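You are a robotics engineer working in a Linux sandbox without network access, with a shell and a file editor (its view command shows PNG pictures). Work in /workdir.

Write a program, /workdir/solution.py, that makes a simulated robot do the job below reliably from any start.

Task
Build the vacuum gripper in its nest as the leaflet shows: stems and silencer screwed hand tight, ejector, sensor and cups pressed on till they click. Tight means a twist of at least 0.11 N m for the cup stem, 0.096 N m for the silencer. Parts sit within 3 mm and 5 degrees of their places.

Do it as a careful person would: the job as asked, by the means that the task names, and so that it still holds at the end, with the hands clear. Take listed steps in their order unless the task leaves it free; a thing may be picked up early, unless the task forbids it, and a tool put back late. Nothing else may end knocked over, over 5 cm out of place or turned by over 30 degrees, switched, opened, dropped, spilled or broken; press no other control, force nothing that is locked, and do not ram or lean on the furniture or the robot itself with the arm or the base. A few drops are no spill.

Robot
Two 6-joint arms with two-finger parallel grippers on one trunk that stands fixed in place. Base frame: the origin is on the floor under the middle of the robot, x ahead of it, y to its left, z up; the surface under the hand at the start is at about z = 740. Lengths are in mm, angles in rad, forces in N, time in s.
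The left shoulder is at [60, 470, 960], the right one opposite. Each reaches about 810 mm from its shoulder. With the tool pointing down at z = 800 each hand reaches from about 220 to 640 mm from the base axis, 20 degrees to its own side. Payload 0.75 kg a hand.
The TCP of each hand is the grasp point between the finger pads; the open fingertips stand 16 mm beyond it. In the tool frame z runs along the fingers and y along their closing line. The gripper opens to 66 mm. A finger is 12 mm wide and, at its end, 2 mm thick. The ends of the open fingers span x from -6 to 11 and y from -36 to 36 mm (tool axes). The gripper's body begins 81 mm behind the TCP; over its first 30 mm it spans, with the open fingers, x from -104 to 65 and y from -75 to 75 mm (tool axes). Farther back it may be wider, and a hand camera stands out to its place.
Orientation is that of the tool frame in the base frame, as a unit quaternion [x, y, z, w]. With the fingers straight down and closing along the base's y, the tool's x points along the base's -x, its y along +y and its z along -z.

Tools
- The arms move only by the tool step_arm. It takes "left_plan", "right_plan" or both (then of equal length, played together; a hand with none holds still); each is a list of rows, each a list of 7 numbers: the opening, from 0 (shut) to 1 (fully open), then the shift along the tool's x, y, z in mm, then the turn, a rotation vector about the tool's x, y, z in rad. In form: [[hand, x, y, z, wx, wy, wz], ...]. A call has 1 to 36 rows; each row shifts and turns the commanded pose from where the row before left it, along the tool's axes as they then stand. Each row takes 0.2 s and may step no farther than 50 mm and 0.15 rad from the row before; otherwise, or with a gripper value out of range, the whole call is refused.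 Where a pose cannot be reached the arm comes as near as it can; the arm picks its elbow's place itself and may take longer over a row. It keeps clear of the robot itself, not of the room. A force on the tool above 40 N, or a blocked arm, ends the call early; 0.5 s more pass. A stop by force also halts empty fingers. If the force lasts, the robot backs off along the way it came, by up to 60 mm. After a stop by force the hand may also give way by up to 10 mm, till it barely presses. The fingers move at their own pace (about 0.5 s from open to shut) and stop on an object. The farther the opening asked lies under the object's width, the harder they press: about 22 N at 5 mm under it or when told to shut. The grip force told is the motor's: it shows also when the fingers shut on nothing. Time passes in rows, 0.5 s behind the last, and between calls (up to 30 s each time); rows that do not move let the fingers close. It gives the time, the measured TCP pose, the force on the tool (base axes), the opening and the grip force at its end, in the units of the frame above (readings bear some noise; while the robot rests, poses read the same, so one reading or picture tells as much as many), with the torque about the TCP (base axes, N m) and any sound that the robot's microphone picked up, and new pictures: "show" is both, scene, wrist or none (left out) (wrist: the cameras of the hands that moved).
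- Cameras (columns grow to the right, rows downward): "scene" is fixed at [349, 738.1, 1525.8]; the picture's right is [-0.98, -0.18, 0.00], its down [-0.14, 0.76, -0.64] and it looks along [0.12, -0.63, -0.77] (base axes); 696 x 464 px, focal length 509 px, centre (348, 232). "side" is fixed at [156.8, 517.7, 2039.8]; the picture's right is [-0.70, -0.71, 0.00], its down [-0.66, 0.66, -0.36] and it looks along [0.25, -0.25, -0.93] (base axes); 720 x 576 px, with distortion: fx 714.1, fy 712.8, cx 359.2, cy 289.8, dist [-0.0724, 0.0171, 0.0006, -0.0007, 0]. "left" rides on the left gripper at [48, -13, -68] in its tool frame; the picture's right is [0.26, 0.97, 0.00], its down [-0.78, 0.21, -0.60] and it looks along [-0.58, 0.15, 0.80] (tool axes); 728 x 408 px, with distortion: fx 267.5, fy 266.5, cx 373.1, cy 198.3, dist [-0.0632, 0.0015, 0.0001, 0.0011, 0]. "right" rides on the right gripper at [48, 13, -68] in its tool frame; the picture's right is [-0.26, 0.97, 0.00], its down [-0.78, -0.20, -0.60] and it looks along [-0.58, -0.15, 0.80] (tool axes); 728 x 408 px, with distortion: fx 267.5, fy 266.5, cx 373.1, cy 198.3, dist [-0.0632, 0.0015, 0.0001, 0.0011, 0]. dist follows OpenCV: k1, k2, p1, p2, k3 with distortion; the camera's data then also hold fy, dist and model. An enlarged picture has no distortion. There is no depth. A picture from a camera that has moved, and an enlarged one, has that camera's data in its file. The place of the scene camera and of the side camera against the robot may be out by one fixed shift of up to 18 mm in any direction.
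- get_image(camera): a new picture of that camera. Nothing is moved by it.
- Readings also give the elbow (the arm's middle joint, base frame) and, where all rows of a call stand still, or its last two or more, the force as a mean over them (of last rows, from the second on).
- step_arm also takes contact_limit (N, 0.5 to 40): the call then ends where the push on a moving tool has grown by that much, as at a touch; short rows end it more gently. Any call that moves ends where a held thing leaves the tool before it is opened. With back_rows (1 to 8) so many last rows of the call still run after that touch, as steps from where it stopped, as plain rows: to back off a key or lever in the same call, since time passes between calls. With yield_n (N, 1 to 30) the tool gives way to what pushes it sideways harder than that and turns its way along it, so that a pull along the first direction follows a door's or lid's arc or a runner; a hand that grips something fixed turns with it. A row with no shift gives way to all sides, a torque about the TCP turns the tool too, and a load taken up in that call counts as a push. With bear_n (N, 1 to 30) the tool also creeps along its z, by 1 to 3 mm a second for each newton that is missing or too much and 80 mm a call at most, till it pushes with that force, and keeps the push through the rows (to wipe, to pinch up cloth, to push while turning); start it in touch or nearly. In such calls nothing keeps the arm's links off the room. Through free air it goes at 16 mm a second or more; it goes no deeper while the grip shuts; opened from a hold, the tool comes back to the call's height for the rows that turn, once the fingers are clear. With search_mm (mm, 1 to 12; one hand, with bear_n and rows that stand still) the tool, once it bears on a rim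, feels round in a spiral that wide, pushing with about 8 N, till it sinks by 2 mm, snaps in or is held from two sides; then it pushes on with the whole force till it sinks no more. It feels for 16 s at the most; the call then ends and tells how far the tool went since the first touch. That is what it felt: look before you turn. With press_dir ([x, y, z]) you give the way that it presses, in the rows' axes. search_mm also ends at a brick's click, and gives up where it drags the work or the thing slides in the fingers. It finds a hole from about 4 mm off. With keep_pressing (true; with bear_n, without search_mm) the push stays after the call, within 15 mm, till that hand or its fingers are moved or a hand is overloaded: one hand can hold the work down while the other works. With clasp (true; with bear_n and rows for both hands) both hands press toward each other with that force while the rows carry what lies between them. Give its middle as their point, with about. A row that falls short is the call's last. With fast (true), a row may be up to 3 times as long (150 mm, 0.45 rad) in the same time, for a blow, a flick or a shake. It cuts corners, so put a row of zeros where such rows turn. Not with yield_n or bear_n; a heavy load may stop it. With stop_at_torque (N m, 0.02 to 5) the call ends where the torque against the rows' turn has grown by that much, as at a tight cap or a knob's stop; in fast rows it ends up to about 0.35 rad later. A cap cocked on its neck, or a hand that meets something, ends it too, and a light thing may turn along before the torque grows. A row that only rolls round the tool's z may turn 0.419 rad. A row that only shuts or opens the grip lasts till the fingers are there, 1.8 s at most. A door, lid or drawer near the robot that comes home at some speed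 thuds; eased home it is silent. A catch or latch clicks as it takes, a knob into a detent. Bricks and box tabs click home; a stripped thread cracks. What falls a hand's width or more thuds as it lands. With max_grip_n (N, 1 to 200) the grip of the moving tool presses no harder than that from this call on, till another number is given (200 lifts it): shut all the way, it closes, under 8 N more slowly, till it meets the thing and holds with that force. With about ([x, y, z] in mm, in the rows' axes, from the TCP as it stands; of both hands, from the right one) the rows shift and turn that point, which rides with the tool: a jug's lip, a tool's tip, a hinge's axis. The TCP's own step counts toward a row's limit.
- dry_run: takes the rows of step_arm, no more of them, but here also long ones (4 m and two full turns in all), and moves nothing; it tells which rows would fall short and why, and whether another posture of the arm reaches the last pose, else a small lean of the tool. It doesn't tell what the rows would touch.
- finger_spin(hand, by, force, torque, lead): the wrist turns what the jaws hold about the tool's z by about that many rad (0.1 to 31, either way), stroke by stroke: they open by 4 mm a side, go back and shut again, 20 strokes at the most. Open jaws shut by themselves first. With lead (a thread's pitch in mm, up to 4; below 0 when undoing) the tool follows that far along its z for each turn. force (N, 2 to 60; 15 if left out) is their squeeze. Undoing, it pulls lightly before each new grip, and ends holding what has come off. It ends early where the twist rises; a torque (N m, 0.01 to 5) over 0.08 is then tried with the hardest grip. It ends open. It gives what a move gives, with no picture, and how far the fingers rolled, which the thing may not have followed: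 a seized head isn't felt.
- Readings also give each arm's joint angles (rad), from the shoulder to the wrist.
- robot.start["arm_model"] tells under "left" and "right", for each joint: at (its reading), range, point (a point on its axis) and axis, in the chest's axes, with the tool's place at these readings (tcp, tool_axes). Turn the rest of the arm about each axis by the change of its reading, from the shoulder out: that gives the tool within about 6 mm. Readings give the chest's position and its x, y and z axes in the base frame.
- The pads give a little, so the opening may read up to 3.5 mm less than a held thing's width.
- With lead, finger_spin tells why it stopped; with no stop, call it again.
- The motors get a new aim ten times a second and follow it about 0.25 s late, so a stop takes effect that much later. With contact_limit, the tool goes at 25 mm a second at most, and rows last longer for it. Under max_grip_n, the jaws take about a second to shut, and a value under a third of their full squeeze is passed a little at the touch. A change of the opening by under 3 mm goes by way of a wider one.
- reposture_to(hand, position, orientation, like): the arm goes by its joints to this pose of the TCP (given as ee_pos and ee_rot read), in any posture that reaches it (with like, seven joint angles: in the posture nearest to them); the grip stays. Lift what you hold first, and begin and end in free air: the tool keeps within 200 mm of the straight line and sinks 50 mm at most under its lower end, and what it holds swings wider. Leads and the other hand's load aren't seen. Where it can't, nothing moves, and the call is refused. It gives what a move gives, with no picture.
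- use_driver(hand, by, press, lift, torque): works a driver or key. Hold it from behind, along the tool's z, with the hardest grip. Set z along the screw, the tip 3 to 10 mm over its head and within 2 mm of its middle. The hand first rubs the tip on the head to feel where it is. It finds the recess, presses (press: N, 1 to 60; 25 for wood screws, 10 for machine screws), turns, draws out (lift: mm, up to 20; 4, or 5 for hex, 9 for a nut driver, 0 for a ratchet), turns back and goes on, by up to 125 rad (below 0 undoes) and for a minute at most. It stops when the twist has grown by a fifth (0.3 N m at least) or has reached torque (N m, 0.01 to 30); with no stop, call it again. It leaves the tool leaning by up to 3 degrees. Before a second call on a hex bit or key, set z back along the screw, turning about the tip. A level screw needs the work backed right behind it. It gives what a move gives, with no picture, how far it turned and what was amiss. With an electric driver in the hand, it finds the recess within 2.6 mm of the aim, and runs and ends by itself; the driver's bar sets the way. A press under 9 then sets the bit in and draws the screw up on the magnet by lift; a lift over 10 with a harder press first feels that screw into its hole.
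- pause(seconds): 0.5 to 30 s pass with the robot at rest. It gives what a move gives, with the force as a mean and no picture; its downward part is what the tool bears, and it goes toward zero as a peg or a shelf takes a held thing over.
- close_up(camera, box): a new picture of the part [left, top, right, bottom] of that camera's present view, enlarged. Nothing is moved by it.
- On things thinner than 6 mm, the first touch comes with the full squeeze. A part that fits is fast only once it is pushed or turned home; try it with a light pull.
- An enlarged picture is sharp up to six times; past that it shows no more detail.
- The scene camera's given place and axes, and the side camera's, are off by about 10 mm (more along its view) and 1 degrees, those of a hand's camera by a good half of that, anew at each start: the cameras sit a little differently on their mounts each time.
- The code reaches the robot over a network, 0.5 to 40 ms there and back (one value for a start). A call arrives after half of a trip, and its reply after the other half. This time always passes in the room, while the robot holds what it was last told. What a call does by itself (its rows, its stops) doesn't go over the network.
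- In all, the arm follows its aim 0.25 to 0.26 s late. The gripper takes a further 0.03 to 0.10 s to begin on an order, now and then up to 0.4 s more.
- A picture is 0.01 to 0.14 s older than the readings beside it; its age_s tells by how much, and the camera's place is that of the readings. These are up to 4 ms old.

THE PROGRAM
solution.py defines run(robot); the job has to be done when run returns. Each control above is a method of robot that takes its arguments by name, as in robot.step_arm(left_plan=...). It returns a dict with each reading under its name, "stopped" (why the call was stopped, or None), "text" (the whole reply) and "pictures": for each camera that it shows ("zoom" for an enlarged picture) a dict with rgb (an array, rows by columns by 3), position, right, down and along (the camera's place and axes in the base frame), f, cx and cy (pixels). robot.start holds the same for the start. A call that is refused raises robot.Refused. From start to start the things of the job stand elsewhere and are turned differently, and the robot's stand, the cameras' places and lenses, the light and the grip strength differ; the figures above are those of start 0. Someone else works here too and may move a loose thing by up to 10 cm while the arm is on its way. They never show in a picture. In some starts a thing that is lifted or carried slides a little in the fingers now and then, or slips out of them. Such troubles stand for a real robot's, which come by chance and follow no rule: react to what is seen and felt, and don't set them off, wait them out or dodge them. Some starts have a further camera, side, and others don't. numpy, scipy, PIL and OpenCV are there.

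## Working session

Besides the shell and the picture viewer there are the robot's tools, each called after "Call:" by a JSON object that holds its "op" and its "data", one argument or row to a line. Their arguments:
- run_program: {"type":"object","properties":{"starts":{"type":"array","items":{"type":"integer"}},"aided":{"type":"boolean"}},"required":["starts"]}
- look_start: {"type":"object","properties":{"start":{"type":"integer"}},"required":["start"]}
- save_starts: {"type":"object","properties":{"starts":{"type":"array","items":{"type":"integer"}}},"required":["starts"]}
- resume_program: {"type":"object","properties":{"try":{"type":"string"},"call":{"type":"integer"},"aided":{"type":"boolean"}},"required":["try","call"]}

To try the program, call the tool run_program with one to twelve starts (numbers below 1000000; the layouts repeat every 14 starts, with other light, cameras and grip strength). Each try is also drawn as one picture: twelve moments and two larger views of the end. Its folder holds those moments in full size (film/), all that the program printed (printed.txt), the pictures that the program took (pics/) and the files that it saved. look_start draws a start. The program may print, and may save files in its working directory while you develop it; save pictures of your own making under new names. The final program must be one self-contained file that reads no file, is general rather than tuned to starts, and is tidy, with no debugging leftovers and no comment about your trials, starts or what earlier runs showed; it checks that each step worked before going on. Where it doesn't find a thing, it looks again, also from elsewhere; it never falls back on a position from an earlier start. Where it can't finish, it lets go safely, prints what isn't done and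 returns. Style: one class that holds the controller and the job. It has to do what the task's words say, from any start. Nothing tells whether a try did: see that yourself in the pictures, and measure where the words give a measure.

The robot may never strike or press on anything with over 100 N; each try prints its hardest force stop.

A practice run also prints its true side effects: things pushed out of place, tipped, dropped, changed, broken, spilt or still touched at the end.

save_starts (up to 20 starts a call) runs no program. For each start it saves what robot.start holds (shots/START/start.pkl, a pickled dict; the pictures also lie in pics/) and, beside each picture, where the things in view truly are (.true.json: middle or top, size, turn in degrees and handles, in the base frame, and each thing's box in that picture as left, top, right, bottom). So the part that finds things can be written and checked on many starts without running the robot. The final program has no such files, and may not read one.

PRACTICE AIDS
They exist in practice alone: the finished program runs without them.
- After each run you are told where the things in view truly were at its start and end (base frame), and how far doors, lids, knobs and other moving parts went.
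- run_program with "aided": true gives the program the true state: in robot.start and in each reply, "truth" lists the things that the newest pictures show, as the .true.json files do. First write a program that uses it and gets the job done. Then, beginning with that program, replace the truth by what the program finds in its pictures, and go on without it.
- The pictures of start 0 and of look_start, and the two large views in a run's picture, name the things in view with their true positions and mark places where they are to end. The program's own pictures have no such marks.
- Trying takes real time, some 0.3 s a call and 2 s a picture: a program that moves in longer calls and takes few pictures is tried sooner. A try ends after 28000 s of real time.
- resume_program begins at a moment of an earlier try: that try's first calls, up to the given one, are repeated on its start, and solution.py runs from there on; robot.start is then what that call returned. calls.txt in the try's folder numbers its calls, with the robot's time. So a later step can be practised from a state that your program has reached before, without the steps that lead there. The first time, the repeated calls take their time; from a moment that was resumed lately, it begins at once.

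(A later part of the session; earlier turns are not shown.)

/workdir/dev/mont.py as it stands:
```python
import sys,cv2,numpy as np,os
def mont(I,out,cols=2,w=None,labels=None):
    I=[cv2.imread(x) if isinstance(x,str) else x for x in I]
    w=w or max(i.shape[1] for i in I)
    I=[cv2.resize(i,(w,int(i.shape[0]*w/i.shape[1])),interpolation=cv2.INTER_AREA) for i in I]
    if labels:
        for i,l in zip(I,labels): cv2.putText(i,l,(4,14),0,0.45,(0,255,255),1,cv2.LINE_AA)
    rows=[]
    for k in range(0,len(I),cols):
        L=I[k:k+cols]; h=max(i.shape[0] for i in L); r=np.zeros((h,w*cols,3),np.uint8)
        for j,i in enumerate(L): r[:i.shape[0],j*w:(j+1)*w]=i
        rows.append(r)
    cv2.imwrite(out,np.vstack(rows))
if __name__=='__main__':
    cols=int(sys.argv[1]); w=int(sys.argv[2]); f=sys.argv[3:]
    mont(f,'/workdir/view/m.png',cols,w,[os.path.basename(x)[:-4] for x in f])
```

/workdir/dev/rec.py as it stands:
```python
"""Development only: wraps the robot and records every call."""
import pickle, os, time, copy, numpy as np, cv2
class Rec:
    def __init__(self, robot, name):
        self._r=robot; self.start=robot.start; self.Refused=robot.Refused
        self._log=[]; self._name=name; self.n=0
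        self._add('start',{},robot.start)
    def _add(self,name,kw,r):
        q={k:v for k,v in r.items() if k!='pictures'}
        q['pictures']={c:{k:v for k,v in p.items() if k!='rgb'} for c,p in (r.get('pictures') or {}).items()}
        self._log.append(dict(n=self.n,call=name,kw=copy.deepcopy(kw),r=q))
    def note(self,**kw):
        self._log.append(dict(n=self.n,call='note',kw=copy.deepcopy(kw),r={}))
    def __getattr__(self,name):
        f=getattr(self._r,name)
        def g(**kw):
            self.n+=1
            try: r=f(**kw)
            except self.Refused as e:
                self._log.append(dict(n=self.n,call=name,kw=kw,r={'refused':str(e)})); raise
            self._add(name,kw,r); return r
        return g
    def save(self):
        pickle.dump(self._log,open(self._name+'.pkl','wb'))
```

```bash
cd /workdir; sed -n 440,890p dev/part2.py
```

```text
    def frame_in_view(self, arm):
        """The frame's pose in the camera's axes; as calibrated, where too little of it shows."""
        view = self.look(arm)
        for reach, doubt in ((6, sigmas(4, 1.5)), (15, sigmas(10, 4))):
            fit = self.see_frame(arm, view, reach, doubt)
            if fit.share > .6 and fit.count > 30:
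                return fit.T
        return inv(camera(arm)) @ arm.frame

    def see_mouth(self, arm, slot, frame=None):
        """Measure the held part and its place in one picture. Gives the frame's pose as the arm reckons it here."""
        frame, doubt = (self.frame_in_view(arm), 2) if frame is None else (inv(camera(arm)) @ frame, .6)
        part = inv(arm.mount) @ arm.held.T
        close = self.zoom_on(arm, slot.kind, part, 12, max(apply(inv(frame), part[:3, 3])[2], 0))
        self.see_held(arm, close, 8)
        blockers = placed(slot.kind.shapes, inv(arm.mount) @ arm.held.T)
        return camera(arm) @ self.see_seat(arm, slot, close, frame, doubt, blockers)

    def see_slot(self, arm, slot):
        """Measure whether a slot is filled, how far its part stands above the seat, and where the seat is."""
        kind, frame = slot.kind, self.frame_in_view(arm)
        close = self.zoom_on(arm, kind, frame @ pose(t=slot.at + 4 * UP), 12, slot.at[2] + 4)
        with suppress(RuntimeError):
            frame = self.see_seat(arm, slot, close, frame, 2, placed(kind.hull, frame @ pose(t=slot.at)))
        blockers, doubt = own_blockers(arm) + self.hulls(frame, slot), sigmas((.5, .5, 2), (2, 2, 15))
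        fit = best_of(fit_pose(close, kind.shapes, frame @ pose(rot(UP * spin), slot.at + UP * z), doubt, blockers)
                      for z in np.arange(0, kind.mouth - kind.seat + kind.spigot, 2.5) for spin in kind.spins)
        slot.filled, slot.seat = fit.score > .5, apply(camera(arm) @ frame, slot.at)
        slot.height = (inv(frame) @ fit.T)[2, 3] - slot.at[2]

    def calibrate(self, arm, places):
        """Look at the fingers and at the frame from several sides, and fit the arm's errors to that."""
        hand, sights, views = None, [], []
        for place in places:
            view = self.visit(arm, lookout(arm, np.array([*place[:2], FRAME_Z]), 300, self.variety))
            hand = hand or self.see_fingers(arm, view)
            arm.mount = inv(hand.T) if hand else arm.mount
            fit = find_frame(view, camera(arm), own_blockers(arm))
            if fit and fit.share > .7 and fit.count > 150:
                break
        else:
            raise RuntimeError('the frame is not found')
        arm.frame = camera(arm) @ fit.T
        angles = [(200, 45, 10), (220, -45, 25), (230, 0, 35), (260, 20, 0), (260, -20, 15)]
        while True:
            if fit.share > .7:
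                sights.append((arm.q, fit))
                views.append((view, fit.T, own_blockers(arm)))
                adjust(arm, hand, sights)
            if hand and len(sights) >= 4 or not angles:
                break
            distance, turn, lean = angles.pop(0)
            view = self.visit(arm, lookout(arm, arm.frame[:3, 3], distance, turn * DEG + self.variety / 2, lean * DEG))
            hand = hand or self.see_fingers(arm, view)
            fit = self.see_frame(arm, view, 12, sigmas(10, 3))
        if not hand or len(sights) < 3:
            raise RuntimeError(f'the {arm.name} arm cannot be calibrated')
        return views

    def survey(self):
        """Calibrate both arms, tell the frame's ends apart by their holes, and list the slots in their order."""
        view = self.overview()
        places = [patch.at for patch in patches(view, view.place, 'blue', FRAME_Z) if self.in_reach(patch.at)]
        places += sorted(self.SEARCH, key=lambda point: flat(point - self.BETWEEN - (150, 0, 0)))[:12]
        first, second = self.arms
        views = self.calibrate(first, places)
        senses = [pose(), pose(rot(UP * np.pi))]
        counts = [sum(fit_pose(view, FRAME, T @ sense, sigmas(1, .3), blockers, 1., 'blue', 0).count
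                      for view, T, blockers in views) for sense in senses]
        first.frame = first.frame @ senses[np.argmax(counts)]
        self.calibrate(second, [first.frame[:3, 3]] + places)
        second.frame = second.frame @ senses[int(second.frame[:3, 0] @ first.frame[:3, 0] < 0)]
        self.main, self.helper = sorted(self.arms, key=lambda arm: distance_to(arm, first.frame[:3, 3]))
        corners = sorted(CORNERS, key=lambda xy: -distance_to(self.main, apply(first.frame, (*xy, 0))))
        order = [(SILENCER, (0, 0)), (EJECTOR, (0, 43)), (SENSOR, (0, -43))]
        order += [(kind, xy) for kind in (STEM, CUP) for xy in corners]
        self.slots = [Record(kind=kind, at=np.array([*xy, kind.seat], float), ways=None, seat=None, height=None,
                             turned=0, twists=[], filled=False, fast=False, done=False) for kind, xy in order]

    # ------------------------------------------------------------ fetching

    def in_reach(self, point):
        return point[0] > 170 and min(distance_to(arm, point) for arm in self.arms) < REACH

    def loose(self, view, eye, frame):
        """The patches in a picture that may be loose parts within reach."""
        fixed = self.hulls(frame) + placed([FLANGE], frame)
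        shown = [patch for colour in ('red', 'green', 'warm', 'dark')
                 for patch in patches(view, eye, colour, HOLDER_Z + 15) if self.in_reach(patch.at)]
        return [patch for patch in shown
                if not any(crossed(planes, eye[:3, 3], patch.at[None], 6, 2)[0] for planes in fixed)]

    def places(self, kind):
        """Where to look for a part: where it or its like last was, where the overview shows its colour, all over."""
        known = [point for point in (self.clue, self.stock.get(kind.name)) if point is not None]
        yield from known
        view, frame = self.overview(), self.main.frame
        shown = [patch for patch in self.loose(view, view.place, frame) if likeness(kind, patch)]
        shown.sort(key=lambda patch: (-likeness(kind, patch), abs(flat(patch.at - frame[:3, 3]) - 230)))
        yield from (patch.at for patch in shown)
        yield from sorted(self.SEARCH, key=lambda point: flat(point - (known + [frame[:3, 3]])[0]))

    def find(self, arm, kind, point, skipped):
        """Look round a point for a loose part of that kind. Gives how it rests and what is around it, or None."""
        view = self.visit(arm, lookout(arm, np.array([*point[:2], HOLDER_Z]), 290, self.variety))
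        eye = camera(arm)
        loose = self.loose(view, eye, arm.frame)
        likely = [patch for patch in loose
                  if likeness(kind, patch) and all(flat(patch.at - spot) > 25 for spot in skipped)]
        for patch in sorted(likely, key=lambda patch: (-likeness(kind, patch), flat(patch.at - point)))[:6]:
            rest = self.identify(arm, kind, patch)
            if rest is not None:
                posts = [post for other in loose for post in posts_of(other)
                         if other.colour != 'dark' and flat(other.at - patch.at) > 25]
                posts += [(*apply(arm.frame, (x, y, 0))[:2], r, FRAME_Z) for x, y, r in FRAME_POSTS]
                blockers = own_blockers(arm) + placed(kind.hull + kind.whole, inv(eye) @ rest)
                posts += low_posts(clutter(view, eye, blockers, patch.at)[0])
                return Record(kind=kind, rest=rest, at=patch.at, posts=posts + self.posts(arm))
        return None

    def identify(self, arm, kind, patch):
        """How the part of a patch rests (upright, upside down or lying), if it is of that kind."""
        eye, blockers = camera(arm), own_blockers(arm)
        close = self.zoom(arm, apply(inv(eye), patch.at + corners_of((-38, 38), (-38, 38), (-15, 5))))

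        def tried(kind, rest):
            middle = apply(rest, UP * (kind.middle if patch.colour == kind.colour else kind.height / 2))
            return fit_resting(close, eye, kind, shifted(rest, at_height(patch, middle[2]) - middle), blockers, 10)

        def on_end(z):
            return [tried(kind, tilted(kind, UP * z, 0, tilt)) for tilt in (0, np.pi)]

        alike = (STEM, SILENCER) if kind.tight else [kind]
        fits = [tried(other, pose(t=UP * (HOLDER_Z + 1))) for other in alike] + on_end(TABLE_Z)
        if best_of(fits).score < .62:
            fits += on_end(HOLDER_Z) + on_end(FRAME_Z)
            fits += [tried(kind, lying(kind, UP * TABLE_Z, heading)) for heading in HEADINGS]
            fits += [tried(kind, tilted(kind, UP * TABLE_Z, *way)) for way in LEANING]
            fits.sort(key=lambda fit: -fit.merit)
            self.before=fits[0]
            fits += [bettered(close, eye, fit, blockers) for fit in fits[:2]]
            if not on_its_end(best_of(fits).rest):
                fits += [tried(kind, raised(best_of(fits).rest, dz)) for dz in (9, 18, 36, 54)]
        fit = best_of(fits)
        self.last=fit
        return fit.rest if fit.kind is kind and fit.score > .46 else None

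    def take(self, arm, part, goal, askew=0.):
        """Pick a part up, with the tool about at goal."""
        kind, width = part.kind, span(part.kind, inv(part.rest) @ goal)
        self.travel(arm, raised(goal, 45), 56)
        close = self.zoom_on(arm, kind, inv(camera(arm)) @ part.rest, 14, kind.spigot)
        fit = fit_resting(close, camera(arm), kind, part.rest, own_blockers(arm), 12)
        if fit.score < .42:
            raise RuntimeError(f'the {kind.name} is no longer there')
        seen, goal = straightened(kind, camera(arm) @ fit.T, askew), fit.rest @ inv(part.rest) @ goal
        self.move(arm, raised(goal, 32), width + GAP)
        self.guide(arm, PAD, apply(raised(goal, 32), PAD), 2.5)
        self.move(arm, raised(goal, 4), mm=8)
        self.guide(arm, PAD, apply(goal, PAD), 1)
        held = Record(kind=kind, T=inv(tool(arm)) @ seen, rest=fit.rest, goal=goal, seated=False, patience=1)
        self.grip(arm, [0, 0, 0])
        if not .65 * width < arm.width < width + 2:
            raise RuntimeError(f'the fingers missed the {kind.name}')
        arm.held, self.heard = held, ''
        self.rise(arm, 55)
        self.see_held(arm, self.zoom_on(arm, kind, inv(arm.mount) @ held.T, 10), 6)

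    def let_go(self, arm):
        self.creep(arm, arm.q, 2)
        arm.held = None
        self.grip(arm, np.linspace(arm.width, min(arm.width + GAP + 3, 66), 4)[[1, 2, 3, 3]])
        self.rise(arm, 42)

    def set_down(self, arm):
        """Put the held part where it is to rest."""
        held, kind = arm.held, arm.held.kind
        depth = kind.spigot * upright(held.rest)

        def over(gap):
            T = standing(arm, held.rest[:3, 3], yaw_of(held.goal)) if upright(held.rest) else held.goal
            return raised(T, depth + gap)

        self.travel(arm, over(15))
        if held.patience > -2:
            self.see_held(arm, self.zoom_on(arm, kind, inv(arm.mount) @ held.T, 10), 8)
        self.move(arm, over(10))
        self.guide(arm, held.T[:3, 3], apply(over(3), held.T[:3, 3]), 1)
        self.press(arm, held.T[:3, 3], 1.5, depth + 7)
        self.let_go(arm)
        self.clue = held.rest[:3, 3]

    def put_aside(self, arm, part, leans):
        """Put a part on a bare spot: a cup upright, so that the main hand can take it at the first of these leans,
        else lying, so that the main hand can raise it. Tells whether that could be done."""
        kind, ways = part.kind, list(islice(picks(arm, part), 16))
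        if not ways or kind is not CUP and LEANS[-1] not in leans:
            return False
        view = self.visit(arm, lookout(arm, self.BETWEEN + (40, 0, 0), 380))
        taken, hidden = clutter(view, camera(arm), own_blockers(arm), self.BETWEEN)
        spots = self.BETWEEN + corners_of(range(-80, 61, 20), range(-120, 121, 20), [0])
        bare = flat(np.vstack([taken, hidden])[:, None] - spots).min(0, initial=60)
        spots = [spots[k] for k in np.argsort(flat(spots - self.BETWEEN) - 5 * bare) if bare[k] > 38][:15]
        posts = [post for post in part.posts if post[3] > HOLDER_Z] + low_posts(taken)
        headings = sorted(HEADINGS, key=lambda heading: np.cos(heading - bearing(self.main, self.BETWEEN)))
        stood = [pose(t=spot) for spot in spots if kind is CUP]
        laid = [lying(kind, spot, heading) for spot in spots for heading in headings]
        for rests, then in ((stood, side_hold(kind, leans[0])), (laid, side_hold(kind, LEANS[-1]))):
            for (hold, pick, askew), rest in product(ways, rests):
                goal = grasp(arm, kind, rest, hold, posts)
                if goal is not None and grasp(self.main, kind, rest, then, posts) is not None:
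                    self.take(arm, part, pick, askew)
                    arm.held.rest, arm.held.goal, arm.held.patience = rest, goal, 0
                    self.set_down(arm)
                    return True
        return False

    def fetch(self, slot):
        """Get a part for a slot into the main hand, by way of a bare spot if it cannot be taken as it is."""
        kind, main = slot.kind, self.main
        leans = [way.lean for way in slot.ways[:1 if kind is CUP else None]]
        seen, skipped = [], {arm.name: [] for arm in self.arms}
        for place in self.places(kind):
            arm = min(self.arms, key=lambda arm: distance_to(arm, place) - 30 * (arm is main))
            looks = [(arm, place)] if all(flat(place - point) > 50 for point in seen) else []
            while looks and len(seen) < 40:
                arm, point = looks.pop()
                seen.append(point)
                part = self.find(arm, kind, point, skipped[arm.name])
                if part is None:
                    continue
                self.clue, rest = part.at, part.rest
                if upright(rest) and abs(rest[2, 3] - HOLDER_Z) < 6:
                    self.stock[kind.name] = part.at
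                if arm is not main:
                    farther = rot(UP * bearing(main, part.at)) @ (18, 0, 0)
                    rest = shifted(main.frame @ inv(arm.frame) @ rest, farther)
                goals = (grasp(main, kind, rest, side_hold(kind, lean), part.posts) for lean in leans)
                goal = next((goal for goal in goals if goal is not None), None)
                if goal is not None and arm is main:
                    return self.take(main, part, goal)
                if goal is not None and not skipped[main.name] or self.put_aside(arm, part, leans):
                    looks.append((main, self.clue))
                else:
                    skipped[arm.name].append(part.at)
                    if distance_to(self.other(arm), part.at) < REACH:
                        looks.append((self.other(arm), part.at))
        raise RuntimeError(f'no {kind.name} is found within reach')

    # ------------------------------------------------------------ fitting

    def engage(self, arm, slot, way):
        """Put the held part's spigot into its hole, or the held cup over its barb."""
        kind = slot.kind
        mouth = np.array([*slot.at[:2], kind.mouth])

        def tip():
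            return apply(arm.held.T, -UP * kind.spigot)

        def hover(frame, gap):
            return standing(arm, apply(frame, mouth) + UP * (kind.spigot + gap), way.yaw)

        self.park(self.helper)
        self.travel(arm, hover(arm.frame, 18))
        frame = self.see_mouth(arm, slot)
        for offset in ((0, 0), (0, 0), (.8, 0), (-.8, 0), (0, .8), (0, -.8)):
            aside = rot(UP * way.yaw) @ (*offset, 0)
            self.move(arm, hover(frame, 7), mm=4)
            self.guide(arm, tip(), apply(frame, mouth) + aside + 4 * UP, 1)
            frame = self.see_mouth(arm, slot, frame)
            self.guide(arm, tip(), apply(frame, mouth) + aside + .3 * UP, .4)
            arm.held.seated = self.press(arm, tip(), 3, 3)
            if not arm.held.seated:
                frame = self.see_mouth(arm, slot, frame)
                miss = apply(inv(frame) @ tool(arm), tip()) - mouth
                arm.held.seated = miss[2] < -1.8 and flat(miss) < 2
            if arm.held.seated:
                slot.seat = apply(frame, slot.at)
                return
            self.rise(arm, 9)
            frame = self.see_mouth(arm, slot)
        raise RuntimeError(f'the {kind.name} does not go in')

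    def screw(self, arm, slot, way, most):
        """Turn the part clockwise in strokes, by about that much at most, till the twist is well above what is asked.
        Tells whether it is."""
        kind, fast = slot.kind, bool(way.lean < 8 * DEG)

        def swing(start, end, opening, force):
            yaws = np.linspace(start, end, int(abs(end - start) / (.28 if fast else .14)) + 2)[1:]
            base = slot.seat + UP * np.clip(4 - slot.turned / TURN, 1, 4)
            poses = [standing(arm, base, yaw) if arm.held else gripping(kind, base, yaw, way.lean) for yaw in yaws]
            return [(q, opening, pushing(arm, q, kind.pad, force)) for q in (solve(arm, T) for T in poses)]

        start, limit = way.yaw if arm.held else way.high, slot.turned + most
        while True:
            steps = [(arm.aim, 0, 0)] * 3
            pieces = int((start - way.low) / (45 * DEG)) + 1 if slot.turned + start - way.low > 3.3 * TURN else 1
            yaws = np.linspace(start, way.low, pieces + 1)
            for a, b in zip(yaws, yaws[1:]):
                self.play(arm, steps + swing(a, b, 0, 1), False, fast)
                steps, slot.turned = [], slot.turned + a - b
                if arm.width < kind.radius:
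                    raise RuntimeError(f'the {kind.name} is not in the fingers')
                slot.twists.append(max(arm.twist - kind.tight - .025, 0) * (slot.turned > 3.3 * TURN))
                if sum(slot.twists[-6:]) > .09:
                    return True
            if slot.turned > limit:
                return False
            arm.held, start = None, way.high
            opening = [(arm.aim, 2 * kind.radius + GAP, 0)] * 2
            self.play(arm, opening + swing(way.low, way.high, None, 0), True, fast)

    def push_on(self, arm, top, way, most, travel):
        """Press on a place with the ends of the fingers. Tells whether something clicked."""
        ends, R, self.heard = np.array([3., 0., 16.]), facing(way.yaw, way.lean), ''
        self.travel(arm, pose(R, top + UP * 15 - R @ ends), 8)
        self.guide(arm, ends, top + UP, .6)
        clicked = self.press(arm, ends, most, travel)
        self.creep(arm, arm.q, 2)
        self.rise(arm, 30)
        return clicked

    def insert(self, arm, slot):
        """Fetch a part and put it in. From an awkward stance a thread is only started."""
        kind = slot.kind
        if not arm.held:
            self.fetch(slot)
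        lean = np.arctan2(-arm.held.T[0, 2], -arm.held.T[2, 2])
        way = min(slot.ways, key=lambda way: abs(way.lean - lean))
        slot.fast, slot.turned, slot.twists = False, 0, []
        self.engage(arm, slot, way)
        if kind.tight:
            slot.fast = self.screw(arm, slot, way, 6 * TURN if way.worth > slot.ways[0].worth - .5 else 0)
        else:
            slot.fast = self.press(arm, arm.held.T[:3, 3], kind.force, kind.mouth - kind.seat + kind.spigot + 2)
        self.let_go(arm)

    def drive_home(self, arm, slot):
        """Screw or press home a part that stands in its place."""
        kind, way = slot.kind, slot.ways[0]
        if kind.tight:
            goal = gripping(kind, slot.seat + 3 * UP, way.high, way.lean)
            self.move(arm, raised(goal, 32), 2 * kind.radius + GAP)
            self.guide(arm, PAD, apply(raised(goal, 32), PAD), 2.5)
            self.move(arm, goal, mm=8)
            slot.fast = self.screw(arm, slot, way, 6 * TURN)
            self.let_go(arm)
        else:
            top = slot.seat + UP * (kind.height + slot.height - 4 * (kind is CUP))
            clicked = self.push_on(arm, top, way, kind.force + 6, slot.height + 6)
            slot.fast = slot.fast or clicked or slot.height < 1

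    def inspect(self, arm, slot):
        """Look at a slot from just above where its part is gripped; for a cup, from where the frame shows below it."""
        way, seat = slot.ways[0], apply(arm.frame, slot.at)
        goal = raised(gripping(slot.kind, seat, way.yaw, way.lean), 45)
        self.park(self.helper)
        self.travel(arm, lookout(arm, seat, 175, self.variety, 20 * DEG) if slot.kind is CUP else goal, 56)
        self.see_slot(arm, slot)

    def level(self):
        """See that the frame lies where it did, and flat in its nest; press it down where it does not."""
        arm = self.main
        for _ in range(3):
            view = self.visit(arm, lookout(arm, arm.frame[:3, 3], 260, self.variety))
            fits = [self.see_frame(arm, view, reach, sigmas(reach, reach / 3)) for reach in (4, 8, 12)]
            fit = max(fits, key=lambda fit: fit.count)
            fit = fit if fit.share > .6 else find_frame(view, camera(arm), own_blockers(arm))
            if not fit or fit.share < .5:
                raise RuntimeError('the frame is not found')
            seen = camera(arm) @ fit.T
            turn = (yaw_of(seen) - yaw_of(arm.frame) + np.pi / 2) % np.pi - np.pi / 2
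            if flat(seen[:3, 3] - arm.frame[:3, 3]) > 8 or abs(turn) > 4 * DEG:
                frame = pose(rot(UP * turn) @ arm.frame[:3, :3], (*seen[:2, 3], arm.frame[2, 3]))
                self.helper.frame, arm.frame = frame @ inv(arm.frame) @ self.helper.frame, frame
            if tilt_of(seen) < 2.5 * DEG or arm.held:
                return
            top = max(apply(seen, [(0, -78, 0), (0, 78, 0)]), key=lambda point: point[2])
            for way in stances(arm, SENSOR, top - 9 * UP, self.posts(arm))[:1]:
                self.push_on(arm, top, way, 15, 15)
        raise RuntimeError('the frame does not lie flat')

    def fit(self, slot):
        """One go at a slot, from whatever state it is in."""
        arm, kind, again = self.main, slot.kind, slot.ways is not None
        if again:
            self.level()
        slot.ways = stances(arm, kind, apply(arm.frame, slot.at), self.posts(arm, slot))
        if not slot.ways:
            raise RuntimeError(f'the place of the {kind.name} is out of reach')
        if again and not arm.held:
            self.inspect(arm, slot)
        if not slot.filled:
            self.insert(arm, slot)
            self.inspect(arm, slot)
        for _ in range(2):
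            if slot.filled and not (slot.fast and slot.height < 2):
                self.drive_home(arm, slot)
                self.inspect(arm, slot)
        if not (slot.filled and slot.fast and slot.height < 2):
            raise RuntimeError(f'the {kind.name} is not home')
        slot.done, self.clue = True, None

    # ------------------------------------------------------------ the job

    def recover(self):
        """Get both hands into free air. A part in its hole stays there; one that gives trouble is put down."""
        for arm in self.arms:
            if arm.held and arm.held.seated:
                arm.held = None
            if apply(tool(arm), PAD)[2] < CLEAR_Z - 40:
                self.creep(arm, arm.q, 3, None if arm.held else min(max(arm.width + 14, 30), 66))
                self.rise(arm, CLEAR_Z - apply(tool(arm), PAD)[2])
            if arm.astray:
                self.jump(arm, arm.q)
            if arm.held:
                arm.held.patience -= 1
                if arm.held.patience < 0:
                    self.set_down(arm)

    def persist(self, work, *arguments):
        """Try a piece of work some times over. Tells whether it was done."""
        for attempt, turn in enumerate(self.VARIETY):
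            self.variety = turn
            try:
                if attempt:
                    self.recover()
                work(*arguments)
                return True
            except (RuntimeError, ValueError, LookupError, cv2.error) as trouble:
                print('Trouble:', trouble)
        return False

    def finish(self):
        self.recover()
        for arm in self.arms:
            if arm.held:
                self.set_down(arm)
            self.park(arm)

    def run(self):
        built = self.persist(self.survey) and all(self.persist(self.fit, slot) for slot in self.slots)
        built = built and self.persist(self.level)
        self.persist(self.finish)
        missing = [slot.kind.name for slot in self.slots if not slot.done] if self.slots else ['all parts']
        print('The vacuum gripper is built.' if built else 'Not done: ' + (', '.join(missing) or 'levelling the frame'))


def run(robot):
    Assembler(robot).run()
```

```bash
cd /workdir; cat /tmp/c36.py; echo -------; cat /tmp/n36.py; echo ------; cat dev/offline.py; echo -----; cat /tmp/stub.py; ls dev runs | tail -80; nproc
```

```text
import sys; sys.path.insert(0,'/workdir/dev')
from offline import *
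A=Off('045_start36',36); arm=A.main
arm.offsets,arm.mount,arm.frame=pickle.load(open('/tmp/cal36.pkl','rb'))
N=[num(f) for f,g in zip(A.F,A.F[1:]) if f.endswith('left.png') and g.endswith('zoom.png') and num(g)==num(f)+1 and num(f)>600]
h=int(sys.argv[1]); out=[]
for n in N[h:28:2]:
    view=A.at(arm,n); eye=camera(arm); P=[p for p in A.loose(view,eye,arm.frame) if p.colour=='warm' and flat(p.at-[508,342,0])<45]
    if not P or n in (648,679,728,782,836,894): continue
    t=time.time(); A.before=None; r=A.identify(arm,STEM,P[0]); f=A.last; b=A.before or f
    print(n,r is not None,f.kind.name,rs(STEM,f.rest),'%.2f %.2f'%(f.score,f.merit),'%.1fs'%(time.time()-t),'  before',rs(STEM,b.rest),'%.2f %.2f'%(b.score,b.merit),flush=True)
    out.append(f.rest)
pickle.dump(out,open('/tmp/rests%d.pkl'%h,'wb'))
-------
import sys; sys.path.insert(0,'/workdir/dev')
from offline import *
A=Off('045_start36',36); arm=A.main
arm.offsets,arm.mount,arm.frame=pickle.load(open('/tmp/cal36.pkl','rb')); arm.width=56
R=pickle.load(open('/tmp/rests0.pkl','rb'))+pickle.load(open('/tmp/rests1.pkl','rb'))
h=int(sys.argv[1]); ims=[]
for n in (640,671,719,774,827,916)[h::2]:
    close=A.close(arm,n); eye=camera(arm); bl=own_blockers(arm)
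    for r in [R[k] for k in (1,2,4,15,16,18)]:
        m=middle_of(STEM,r); r=shifted(r,(np.array([514,349,757.])-m)*.7)
        f=fit_resting(close,eye,STEM,r,bl,12); g=bettered(close,eye,f,bl)
        print(n,rs(STEM,r),'->',rs(STEM,f.rest),'%.2f %.2f'%(f.score,f.merit),'->',rs(STEM,g.rest),'%.2f %.2f'%(g.score,g.merit),flush=True)
    cv2.imwrite('/tmp/nn%d.png'%n,draw(close,STEM.whole,g.T))
------
"""development: rebuild an arm's calibration and its views from the pictures of a try"""
from dbg import *
import final
num=lambda f:int(f.split('/')[-1].split('_')[0])
def load(f):
    d=json.load(open(f[:-3]+'json')); d['rgb']=cv2.imread(f)[...,::-1]; return view_of(d)
class Off(Assembler):
    def __init__(s,run,start):
        st=pickle.load(open(f'/workdir/shots/{start}/start.pkl','rb'))
        super().__init__(Record(start=st))
        s.F=[f for f in sorted(glob.glob(f'/workdir/runs/{run}/pics/*.png'),key=num) if num(f)]; s.k=0
    def put(s,arm,view):
        off,arm.offsets=arm.offsets,np.zeros(6); arm.q=solve(arm,view.place@inv(arm.drawn_mount)); arm.offsets=off
    def visit(s,arm,goal):
        while not s.F[s.k].endswith(arm.name+'.png'): s.k+=1
        v=load(s.F[s.k]); s.k+=1; s.put(arm,v); return v
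    def zoom(s,arm,points):
        assert 'zoom' in s.F[s.k]; s.k+=1; return load(s.F[s.k-1])
    def at(s,arm,n):
        s.k=[num(f) for f in s.F].index(n); return s.visit(arm,None)
    def close(s,arm,n):
        """a zoom picture; its camera differs from the plain one only by its lens"""
        v=load([f for f in s.F if num(f)==n][0]); s.put(arm,v); return v
def rs(kind,T): return '%s tilt %.0f head %.0f'%(apply(T,UP*(kind.height-kind.spigot)/2).round(0),np.arccos(np.clip(T[2,2],-1,1))/DEG,np.arctan2(T[1,2],T[0,2])/DEG)
-----
import sys; sys.path.insert(0,'/workdir/dev')
import harness
def run(robot): harness.go(robot)
kin.py
kinfit.py
meas.py
mont.py
offline.py
part1.py
part1_v30.py
part1_v33.py
part1_v40.py
part2.py
part2_v30.py
part2_v33.py
part2_v40.py
pd.py
plan0.py
prof.py
rec.py
short.sh
stiff.py
t1.py
things.py
vis.py

runs:
002_start0
003_start0
004_start0
005_start0
006_start0
006_start7
007_start0
008_start0
009_start0
010_start0
011_start0
012_start0
013_start0
014_start0
015_start0
016_start0
017_start0
018_start0
019_start0
020_start0
021_start0
022_start0
023_start0
024_start0
025_start0
026_start0
026_start7
027_start0
028_start0
029_start0
030_start1
031_start2
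032_start5
033_start2
034_start2
035_start21
037_start24
038_start18
038_start25
039_start25
040_start25
041_start22
042_start17
043_start20
043_start23
044_start14
044_start26
044_start27
045_start15
045_start16
045_start19
045_start32
045_start35
045_start36
045_start38
045_start39
2
```

```bash
cd /workdir; cat dev/harness.py; cat runs/045_start36/printed.txt; grep -n -i -E "left the tool" runs/045_start36/calls.txt | head; wc -l runs/045_start36/calls.txt; ls runs/045_start36
```

```text
"""development: logging, overlays and checkpoints round the final program"""
import sys,pickle,time,traceback,io,os; sys.path.insert(0,'/workdir/dev')
import final
from dbg import *
from rec import Rec
KINDS=dict(silencer=SILENCER,ejector=EJECTOR,sensor=SENSOR,stem=STEM,cup=CUP)
TRUE=dict(silencer='silencer',ejector='ejector',sensor='sensor',stem='cup stem',cup='suction')
class P(pickle.Pickler):
    def persistent_id(s,o): return next((k for k,v in KINDS.items() if v is o),None)
class U(pickle.Unpickler):
    def persistent_load(s,k): return KINDS[k]
def f1(x): return '['+' '.join('%.1f'%v for v in np.ravel(x))+']'
def rs(kind,T): return f1(apply(T,UP*(kind.height-kind.spigot)/2))+' tilt %.0f head %.0f'%(np.arccos(np.clip(T[2,2],-1,1))/DEG,np.arctan2(T[1,2],T[0,2])/DEG)
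class Dev(Assembler):
    until=None
    def __init__(s,robot,state=None):
        s.rb=Rec(robot,'log'); s.t0=time.time(); s.truth=[]; s.time=0; s.out=open('dev.txt','w'); s.out2=open('moves.txt','w'); s.fits=[]; s.depth=0
        if state:
            s.__dict__.update(U(open(state,'rb')).load()); s.robot=s.rb
        else: super().__init__(s.rb)
        raw=final.fit_pose
        def logged(view,shapes,guess,doubt,blockers=(),step=.7,colour=None,reach=0.):
            f=raw(view,shapes,guess,doubt,blockers,step,colour,reach); f.args=(view,shapes,guess,doubt,blockers); s.pending.append(f); return f
        s.pending=[]; final.fit_pose=logged
    def say(s,*a): print('#%d t%.0f'%(s.rb.n,s.time),*a,file=s.out,flush=True)
    def call(s,c,**kw):
        r=super().call(c,**kw)
        if r.get('truth'): s.truth=r['truth']
        s.time=r.get('time',s.time)
        if r.get('heard') or r.get('stopped'): s.say('   !!',c,r.get('heard'),r.get('stopped'))
        extra=[l for l in r['text'].split('\n') if 'short' in l or 'reach' in l]
        if extra: s.say('   ??',extra)
        return r
    def true(s,name,near=None):
        L=[t for t in s.truth if name in t['name'] and 'holder' not in t['name']]
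        if near is not None: L.sort(key=lambda t:np.linalg.norm(np.array(t['centre'][:2])-near[:2]))
        return L and '%s y%d t%d z%s'%([int(x) for x in L[0]['centre']],L[0]['yaw'],L[0]['tilt'],[int(x) for x in L[0]['foot_top_z']])
    def overlay(s,name,key=lambda f:f.merit):
        F,s.pending=s.pending,[]
        if not F: return ''
        groups={}
        for f in F: groups.setdefault((id(f.args[0]),next((k for k,v in KINDS.items() if v.shapes is f.args[1] or v.whole is f.args[1]),'frame')),[]).append(f)
        ims={}; txt=[]
        for (v,k),G in groups.items():
            f=max(G,key=key) if k!='frame' else max(G,key=lambda f:f.count*f.share**2); view=f.args[0]
            ims[v]=draw(view,f.args[1],f.T,ims.get(v),blockers=f.args[4],col=(0,255,255) if k!='frame' else (255,0,255))
            txt.append('%s:%.2f/%.2f/%d'%(k[:4],f.score if f.merit else f.share,f.merit,f.count))
            s.fits.append(dict(n=s.rb.n,name=name,kind=k,cx=view.centre[0],guess=f.args[2],doubt=f.args[3],blockers=f.args[4],T=f.T,score=f.score,merit=f.merit))
        for j,im in enumerate(ims.values()): cv2.imwrite('o%04d_%s%s.jpg'%(s.rb.n,name,j or ''),im)
        return ' '.join(txt)
    def checkpoint(s,name):
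        P(open('cp%d.pkl'%s.rb.n,'wb')).dump({k:s.__dict__[k] for k in s.__dict__ if k not in('rb','robot','t0','out','out2','pending','fits','depth')}); s.say('CHECKPOINT',name,'real %.0f'%(time.time()-s.t0)); s.rb.save()
    def jump(s,arm,q):
        old=arm.command; q0=arm.q; t=s.time; super().jump(arm,q)
        if old is not None: print('#%d'%s.rb.n,'jump',arm.name,'%.1fs'%(s.time-t),'lag',f1((q0-solve(arm,old)-arm.offsets)*1e3),'moved',f1((arm.q-q0)*1e3),'trim',f1(arm.trim*1e3),file=s.out2,flush=True)
    def play(s,arm,steps,free=True,fast=False):
        q0=arm.q; super().play(arm,steps,free,fast); print('#%d'%s.rb.n,sys._getframe(1).f_code.co_name[:6],sys._getframe(2).f_code.co_name[:6],len(steps),'want',f1((steps[-1][0]-q0)*1e3),'miss',f1((arm.q-steps[-1][0])*1e3),'tcp',f1(tool(arm)[:3,3]-tool(arm,steps[-1][0])[:3,3]),file=s.out2,flush=True)
    def see_fingers(s,arm,view):
        f=super().see_fingers(arm,view); s.say(' fingers',s.overlay('fingers'),f and f1(d6(inv(f.T)@inv(arm.drawn_mount)))); return f
    def calibrate(s,arm,near):
        s.say('senses',[f.count for f in s.pending]); s.pending=[]
        V=super().calibrate(arm,near); s.say('calibrated',arm.name,s.overlay('calib'),f1(arm.offsets/DEG),f1(d6(arm.frame)),s.true('frame')); return V
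    def identify(s,arm,kind,patch):
        b=super().identify(arm,kind,patch); s.say(' identify',arm.name,kind.name,f1(patch.at),s.overlay('id'),b is not None and rs(kind,b),s.true(TRUE[kind.name],patch.at)); return b
    def take(s,arm,part,goal,askew=0.):
        H=inv(goal)@part.rest
        s.say(' take',arm.name,'own %.0f lean %.0f turn %.0f'%(np.arctan2(-H[0,2],-H[2,2])/DEG,np.arctan2(-goal[2,0],-goal[2,2])/DEG,((yaw_of(goal)-bearing(arm,part.at))/DEG+180)%360-180))
        try: super().take(arm,part,goal,askew)
        finally: s.say(' taken w',arm.width,s.overlay('take'),arm.held and f1(np.r_[arm.held.T[:3,3]-H[:3,3],np.cross(H[:3,2],arm.held.T[:3,2])/DEG]),arm.held and f1(arm.held.rest[:3,3]-part.rest[:3,3]),s.true(TRUE[part.kind.name],part.at))
    def set_down(s,arm):
        h=arm.held; super().set_down(arm); s.say(' set down',rs(h.kind,h.rest),s.overlay('set'))
    def put_aside(s,arm,part,lean):
        t=time.time(); s.say(' put aside',arm.name); ok=super().put_aside(arm,part,lean); s.say(' put aside ->',ok); return ok
    def find(s,arm,kind,point,skipped):
        p=super().find(arm,kind,point,skipped)
        if p is None: s.say(' nothing at',arm.name,f1(point[:2]))
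        return p
    def level(s):
        old=s.main.frame
        try: super().level()
        finally:
            F=s.pending and camera(s.main)@s.pending[-1].T; s.say(' level',s.overlay('level'),len(F) and f1(d6(inv(old)@F)),s.true('frame'))
    def recover(s):
        s.say('recover'); super().recover()
    def check(s,arm,reply):
        try: super().check(arm,reply)
        except RuntimeError as e: s.say('   check:',e,f1(apply(tool(arm),PAD))); raise
    def see_mouth(s,arm,slot,frame=None):
        H=arm.held.T
        try: F=super().see_mouth(arm,slot,frame)
        finally: txt=s.overlay('mouth')
        X=inv(F)@tool(arm)@arm.held.T; k=slot.kind
        s.say('  mouth',txt,'tip',f1(apply(X,-UP*k.spigot)-[*slot.at[:2],k.mouth]),'tilt',f1(X[:2,2]/DEG),'dH',f1(apply(arm.held.T,-UP*k.spigot)-apply(H,-UP*k.spigot)),'dF',f1(apply(F,slot.at)-apply(arm.frame if frame is None else frame,slot.at)),'ft %.1f'%(tilt_of(F)/DEG),s.true(TRUE[k.name],apply(F,slot.at))); return F
    def guide(s,arm,point,goal,within):
        n=s.rb.n; m0=apply(tool(arm),point)-goal; super().guide(arm,point,goal,within)
        if within<.9: s.say('  guide',f1(m0),'->',f1(apply(tool(arm),point)-goal),'in',s.rb.n-n)
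    def screw(s,arm,slot,way,most):
        n=s.rb.n
        try: ok=super().screw(arm,slot,way,most); return ok
        finally: s.say('  screw %.2f turns'%(slot.turned/TURN),' '.join('%d'%round(e['r']['left_torque'][2]*100) for e in s.rb._log if e['n']>n and 'left_torque' in e['r'] and e['r']['left_gripper_width']<2*slot.kind.radius+2))
    def press(s,arm,point,most,travel):
        n=s.rb.n; z=apply(tool(arm),point); ok=super().press(arm,point,most,travel); s.say('  press',most,ok,s.rb.n-n,f1(apply(tool(arm),point)-z),s.rb._log[-1]['r'].get('left_ft_force')); return ok
    def see_slot(s,arm,slot):
        try: super().see_slot(arm,slot)
        finally: txt=s.overlay('height')
        s.say('  height',slot.filled,'%.2f'%slot.height,txt,s.true(TRUE[slot.kind.name],slot.seat),'frame',s.true('frame'))
    def engage(s,arm,slot,w):
        b=bearing(arm,apply(arm.frame,slot.at)); s.checkpoint('held'); s.say(' engage lean %.0f'%(w.lean/DEG),f1((np.array([w.low,w.yaw,w.high])-b)/DEG)); super().engage(arm,slot,w)
    def survey(s):
        if not s.slots: super().survey()
    def fit(s,slot):
        if slot.done: return
        if s.until is not None and [x is slot for x in s.slots].index(True)>=s.until: raise KeyboardInterrupt
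        s.checkpoint('%s %s'%(slot.kind.name,slot.at[:2]))
        try: super().fit(slot)
        except RuntimeError as e: s.say('TROUBLE',e); raise
def go(robot,state=None,cls=Dev):
    d=cls(robot,state)
    try: d.run()
    except KeyboardInterrupt: pass
    except Exception: traceback.print_exc(); d.say(traceback.format_exc())
    finally:
        d.rb.save(); pickle.dump(d.fits,open('fits.pkl','wb')); print('calls',d.rb.n,'sim %.0f real %.0f'%(d.time,time.time()-d.t0))
Trouble: the left arm stopped: the stem has left the fingers
Trouble: the stem is no longer there
Trouble: the stem is no longer there
Trouble: the stem is no longer there
Trouble: the stem is no longer there
Trouble: the stem is no longer there
Trouble: the stem is no longer there
Trouble: the stem is no longer there
Trouble: the stem is no longer there
Not done: stem, cup, cup, cup, cup
861 runs/045_start36/calls.txt
calls.txt
film
film.png
pics
printed.txt
solution.py
```

```bash
cd /workdir; cat dev/dbg.py; cat dev/e_drop.py; ls dev
```

```text
"""development: overlays and old logs with the new library"""
import pickle,glob,json,sys,time; sys.path.insert(0,'/workdir/dev')
from final import *
from mont import mont
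np.set_printoptions(precision=2,suppress=True,linewidth=220)
def d6(T): x=untwist(T); return np.r_[x[:3],x[3:]/DEG]
def draw(v,shapes,T,im=None,col=(0,255,255),k=1,blockers=()):
    if im is None: im=cv2.resize(v.rgb.astype(np.uint8)[...,::-1],None,fx=k,fy=k,interpolation=cv2.INTER_CUBIC)
    P=apply(T,outline(shapes,inv(T)[:3,3],1.)[0])
    for u in project(v,P[in_sight(v,P,blockers)]): cv2.circle(im,tuple(np.round((u+.5)*k-.5).astype(int)),0,col,-1)
    return im
def pics(run):
    L=pickle.load(open(f'/workdir/runs/{run}/log.pkl','rb')); F=[(f,json.load(open(f))) for f in sorted(glob.glob(f'/workdir/runs/{run}/pics/*.json'),key=lambda f:int(f.split('/')[-1].split('_')[0])) if 'true' not in f]
    j=0
    for e in L:
        e['views']={}
        for c,p in (e['r'].get('pictures') or {}).items():
            for k in range(j,len(F)):
                f,d=F[k]
                if f.endswith(c+'.json') and np.allclose(d['position'],p['position'],atol=.11) and abs(d['cx']-p['cx'])<.1:
                    q=dict(p); q['rgb']=cv2.imread(f[:-4]+'png')[...,::-1]; e['views'][c]=view_of(q); e['file']=f; j=k+(e['call']!='start'); break
    return L
def old_arm(path,name='left'):
    o=pickle.load(open(path,'rb')); a=arm_of(name,pickle.load(open('/workdir/shots/0/start.pkl','rb'))); b=o[name]
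    for k in('home','points','axes','rest','offsets','mount','frame'): setattr(a,k,getattr(b,k))
    return a,o
from harness import *
class Drop(Dev):
    """drops each listed slot's part once, in the normal flow"""
    PLAN={1:('holder',(14,6),0),2:('frame',(10,-20),0),3:('table',(400,250),.5),4:('holder',(-16,3),0),7:('table',(400,20),1.0),8:('table',(380,-10),-1)}
    SKIP=(5,6,9,10)
    def engage(s,arm,slot,way):
        k=[x is slot for x in s.slots].index(True)
        if k in s.PLAN and not getattr(slot,'dropped',0):
            slot.dropped=1; where,xy,tilt=s.PLAN[k]; T=tool(arm)
            if where=='holder': goal=shifted(T,(*xy,0))
            else:
                p=np.array([*xy,890.]) if where=='table' else apply(arm.frame,(*xy,80)); lean=np.arctan2(-arm.held.T[0,2],-arm.held.T[2,2])
                R=facing(bearing(arm,p)+(1.2 if tilt else 0),lean+tilt*.9); goal=pose(R,p-R@PAD)
            (s.move if where=='holder' else s.travel)(arm,goal)
            arm.held=None; s.grip(arm,[66]*5); s.clue=apply(tool(arm),PAD); s.say('DROPPED',slot.kind.name,f1(s.clue)); raise RuntimeError('dropped')
        super().engage(arm,slot,way)
    def run(s):
        if not s.slots: s.persist(s.survey)
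        for k,slot in enumerate(s.slots):
            for key,v in dict(height=None,fast=False,turned=0,twists=[]).items(): vars(slot).setdefault(key,v)
            if k not in s.SKIP and not slot.done and not s.persist(s.fit,slot):
                s.say('GAVE UP'); s.persist(s.finish)
        s.persist(s.level); s.persist(s.finish)
__pycache__
bot.py
build.sh
bundle_frame.py
data.py
dbg.py
e_cup.py
e_drift.py
e_drop.py
ed.py
exp.py
final.py
fing.py
fing2.py
fing3.py
frozen_1.py
geo.py
harness.py
harness_v30.py
job0.py
kin.py
kinfit.py
meas.py
mont.py
offline.py
part1.py
part1_v30.py
part1_v33.py
part1_v40.py
part2.py
part2_v30.py
part2_v33.py
part2_v40.py
pd.py
plan0.py
prof.py
rec.py
short.sh
stiff.py
t1.py
things.py
vis.py
```

```bash
cd /workdir; sed -n 1,6p runs/045_start36/calls.txt | cut -c1-200; echo ...; sed -n 590,660p runs/045_start36/calls.txt | cut -c1-170; ls runs/045_start36/pics | grep png | sort -n | awk -F_ '$1>560 && $1<660' | tr '\n' ' '
```

```text
1 2.7 s reposture_to
2 4.5 s reposture_to
3 4.5 s get_image
4 5.3 s reposture_to
5 8.1 s step_arm
6 8.1 s get_image
...
590 991.0 s step_arm
591 991.1 s get_image
592 992.4 s reposture_to
593 994.6 s step_arm
594 994.6 s get_image
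595 994.7 s close_up
596 995.9 s reposture_to
597 998.4 s step_arm
598 998.5 s get_image
599 998.6 s close_up
600 1003.8 s reposture_to
601 1005.2 s step_arm
602 1005.2 s get_image
603 1005.4 s close_up
604 1010.2 s reposture_to
605 1012.3 s step_arm
606 1012.4 s get_image
607 1013.4 s reposture_to
608 1016.4 s step_arm
609 1016.4 s get_image
610 1016.7 s close_up
611 1022.7 s reposture_to
612 1025.2 s step_arm
613 1025.3 s get_image
614 1026.7 s reposture_to
615 1029.9 s step_arm
616 1029.9 s close_up
617 1031.2 s step_arm
618 1034.4 s step_arm
619 1035.2 s reposture_to
620 1036.9 s step_arm
621 1037.0 s get_image
622 1038.5 s reposture_to
623 1040.8 s step_arm
624 1040.9 s get_image
625 1041.0 s close_up
626 1042.1 s reposture_to
627 1044.3 s step_arm
628 1044.3 s get_image
629 1044.5 s close_up
630 1048.7 s reposture_to
631 1051.4 s step_arm
632 1051.5 s get_image
633 1052.4 s reposture_to
634 1055.6 s step_arm
635 1055.7 s get_image
636 1056.6 s reposture_to
637 1058.8 s step_arm
638 1058.8 s get_image
639 1059.0 s close_up
640 1064.3 s reposture_to
641 1066.0 s step_arm
642 1066.1 s get_image
643 1066.3 s close_up
644 1071.0 s reposture_to
645 1073.2 s step_arm
646 1073.2 s get_image
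647 1074.2 s reposture_to
648 1076.0 s step_arm
649 1076.0 s get_image
650 1076.2 s close_up
651 1081.6 s reposture_to
652 1083.7 s step_arm
653 1083.8 s get_image
654 1084.0 s close_up
655 1089.8 s reposture_to
656 1092.1 s step_arm
657 1092.2 s get_image
658 1092.4 s close_up
659 1098.0 s reposture_to
660 1101.5 s step_arm
563_left.png 564_zoom.png 568_left.png 571_left.png 572_zoom.png 575_left.png 576_zoom.png 579_left.png 582_zoom.png 587_left.png 590_left.png 591_zoom.png 594_left.png 595_zoom.png 599_scene.png 602_left.png 603_zoom.png 606_left.png 607_zoom.png 610_left.png 611_zoom.png 614_left.png 615_zoom.png 618_left.png 619_zoom.png 622_left.png 623_zoom.png 627_left.png 630_left.png 633_left.png 634_zoom.png 637_left.png 640_zoom.png 645_left.png 648_left.png 649_zoom.png 652_left.png 653_zoom.png 656_left.png 657_zoom.png 
```

```bash
cd /workdir; sed -n 500,592p runs/045_start36/calls.txt | awk '{printf "%s:%s(%s) ", $1,$4,$2}'; echo; grep -c -E "get_image|close_up" runs/045_start36/calls.txt; ls runs/045_start36/pics/*.png | wc -l; python3 - <<'E'
import glob
C=[l.split() for l in open('/workdir/runs/045_start36/calls.txt')]
P=sorted([f.split('/')[-1] for f in glob.glob('/workdir/runs/045_start36/pics/*.png')],key=lambda f:int(f.split('_')[0]))
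P=[p for p in P if not p.startswith('000')]
K=[c for c in C if c[3] in('get_image','close_up')]
print(len(P),len(K))
print([(k[0],p) for k,p in zip(K,P) if 500<int(k[0])<620])
E
```

```text
500:get_image(836.2) 501:close_up(836.4) 502:reposture_to(840.8) 503:step_arm(842.6) 504:get_image(842.6) 505:close_up(842.8) 506:reposture_to(847.2) 507:step_arm(849.2) 508:get_image(849.3) 509:close_up(849.5) 510:reposture_to(854.4) 511:step_arm(856.2) 512:get_image(856.2) 513:close_up(856.4) 514:reposture_to(861.6) 515:step_arm(863.9) 516:get_image(864.0) 517:reposture_to(864.9) 518:step_arm(866.6) 519:get_image(866.7) 520:close_up(866.9) 521:reposture_to(872.5) 522:step_arm(875.1) 523:get_image(875.1) 524:close_up(875.3) 525:reposture_to(881.8) 526:step_arm(883.4) 527:get_image(883.4) 528:reposture_to(885.1) 529:step_arm(888.3) 530:close_up(888.3) 531:step_arm(889.6) 532:step_arm(892.8) 533:reposture_to(893.6) 534:step_arm(896.5) 535:get_image(896.6) 536:reposture_to(897.9) 537:step_arm(899.7) 538:get_image(899.7) 539:close_up(899.8) 540:reposture_to(901.0) 541:step_arm(902.9) 542:get_image(903.0) 543:close_up(903.2) 544:reposture_to(908.0) 545:step_arm(910.1) 546:get_image(910.2) 547:reposture_to(911.1) 548:step_arm(913.9) 549:get_image(913.9) 550:close_up(914.1) 551:reposture_to(919.2) 552:step_arm(921.2) 553:get_image(921.2) 554:close_up(921.4) 555:reposture_to(926.5) 556:step_arm(928.3) 557:get_image(928.3) 558:close_up(928.5) 559:reposture_to(932.0) 560:step_arm(933.9) 561:get_image(934.0) 562:close_up(934.2) 563:reposture_to(939.5) 564:step_arm(941.3) 565:get_image(941.3) 566:close_up(941.5) 567:reposture_to(947.6) 568:step_arm(949.6) 569:get_image(949.6) 570:close_up(949.8) 571:reposture_to(955.8) 572:step_arm(958.1) 573:get_image(958.2) 574:reposture_to(959.0) 575:step_arm(961.8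) 576:get_image(961.8) 577:reposture_to(962.7) 578:step_arm(965.5) 579:get_image(965.5) 580:close_up(965.6) 581:reposture_to(971.1) 582:step_arm(974.5) 583:get_image(974.5) 584:reposture_to(975.4) 585:step_arm(981.5) 586:close_up(981.6) 587:step_arm(982.9) 588:step_arm(986.3) 589:reposture_to(987.0) 590:step_arm(991.0) 591:get_image(991.1) 592:reposture_to(992.4) 
248
252
248 248
[('501', '552_zoom.png'), ('504', '555_left.png'), ('505', '556_zoom.png'), ('508', '559_left.png'), ('509', '560_zoom.png'), ('512', '563_left.png'), ('513', '564_zoom.png'), ('516', '568_left.png'), ('519', '571_left.png'), ('520', '572_zoom.png'), ('523', '575_left.png'), ('524', '576_zoom.png'), ('527', '579_left.png'), ('530', '582_zoom.png'), ('535', '587_left.png'), ('538', '590_left.png'), ('539', '591_zoom.png'), ('542', '594_left.png'), ('543', '595_zoom.png'), ('546', '599_scene.png'), ('549', '602_left.png'), ('550', '603_zoom.png'), ('553', '606_left.png'), ('554', '607_zoom.png'), ('557', '610_left.png'), ('558', '611_zoom.png'), ('561', '614_left.png'), ('562', '615_zoom.png'), ('565', '618_left.png'), ('566', '619_zoom.png'), ('569', '622_left.png'), ('570', '623_zoom.png'), ('573', '627_left.png'), ('576', '630_left.png'), ('579', '633_left.png'), ('580', '634_zoom.png'), ('583', '637_left.png'), ('586', '640_zoom.png'), ('591', '645_left.png'), ('594', '648_left.png'), ('595', '649_zoom.png'), ('598', '652_left.png'), ('599', '653_zoom.png'), ('602', '656_left.png'), ('603', '657_zoom.png'), ('606', '661_scene.png'), ('609', '664_left.png'), ('610', '665_zoom.png'), ('613', '668_left.png'), ('616', '671_zoom.png')]
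```

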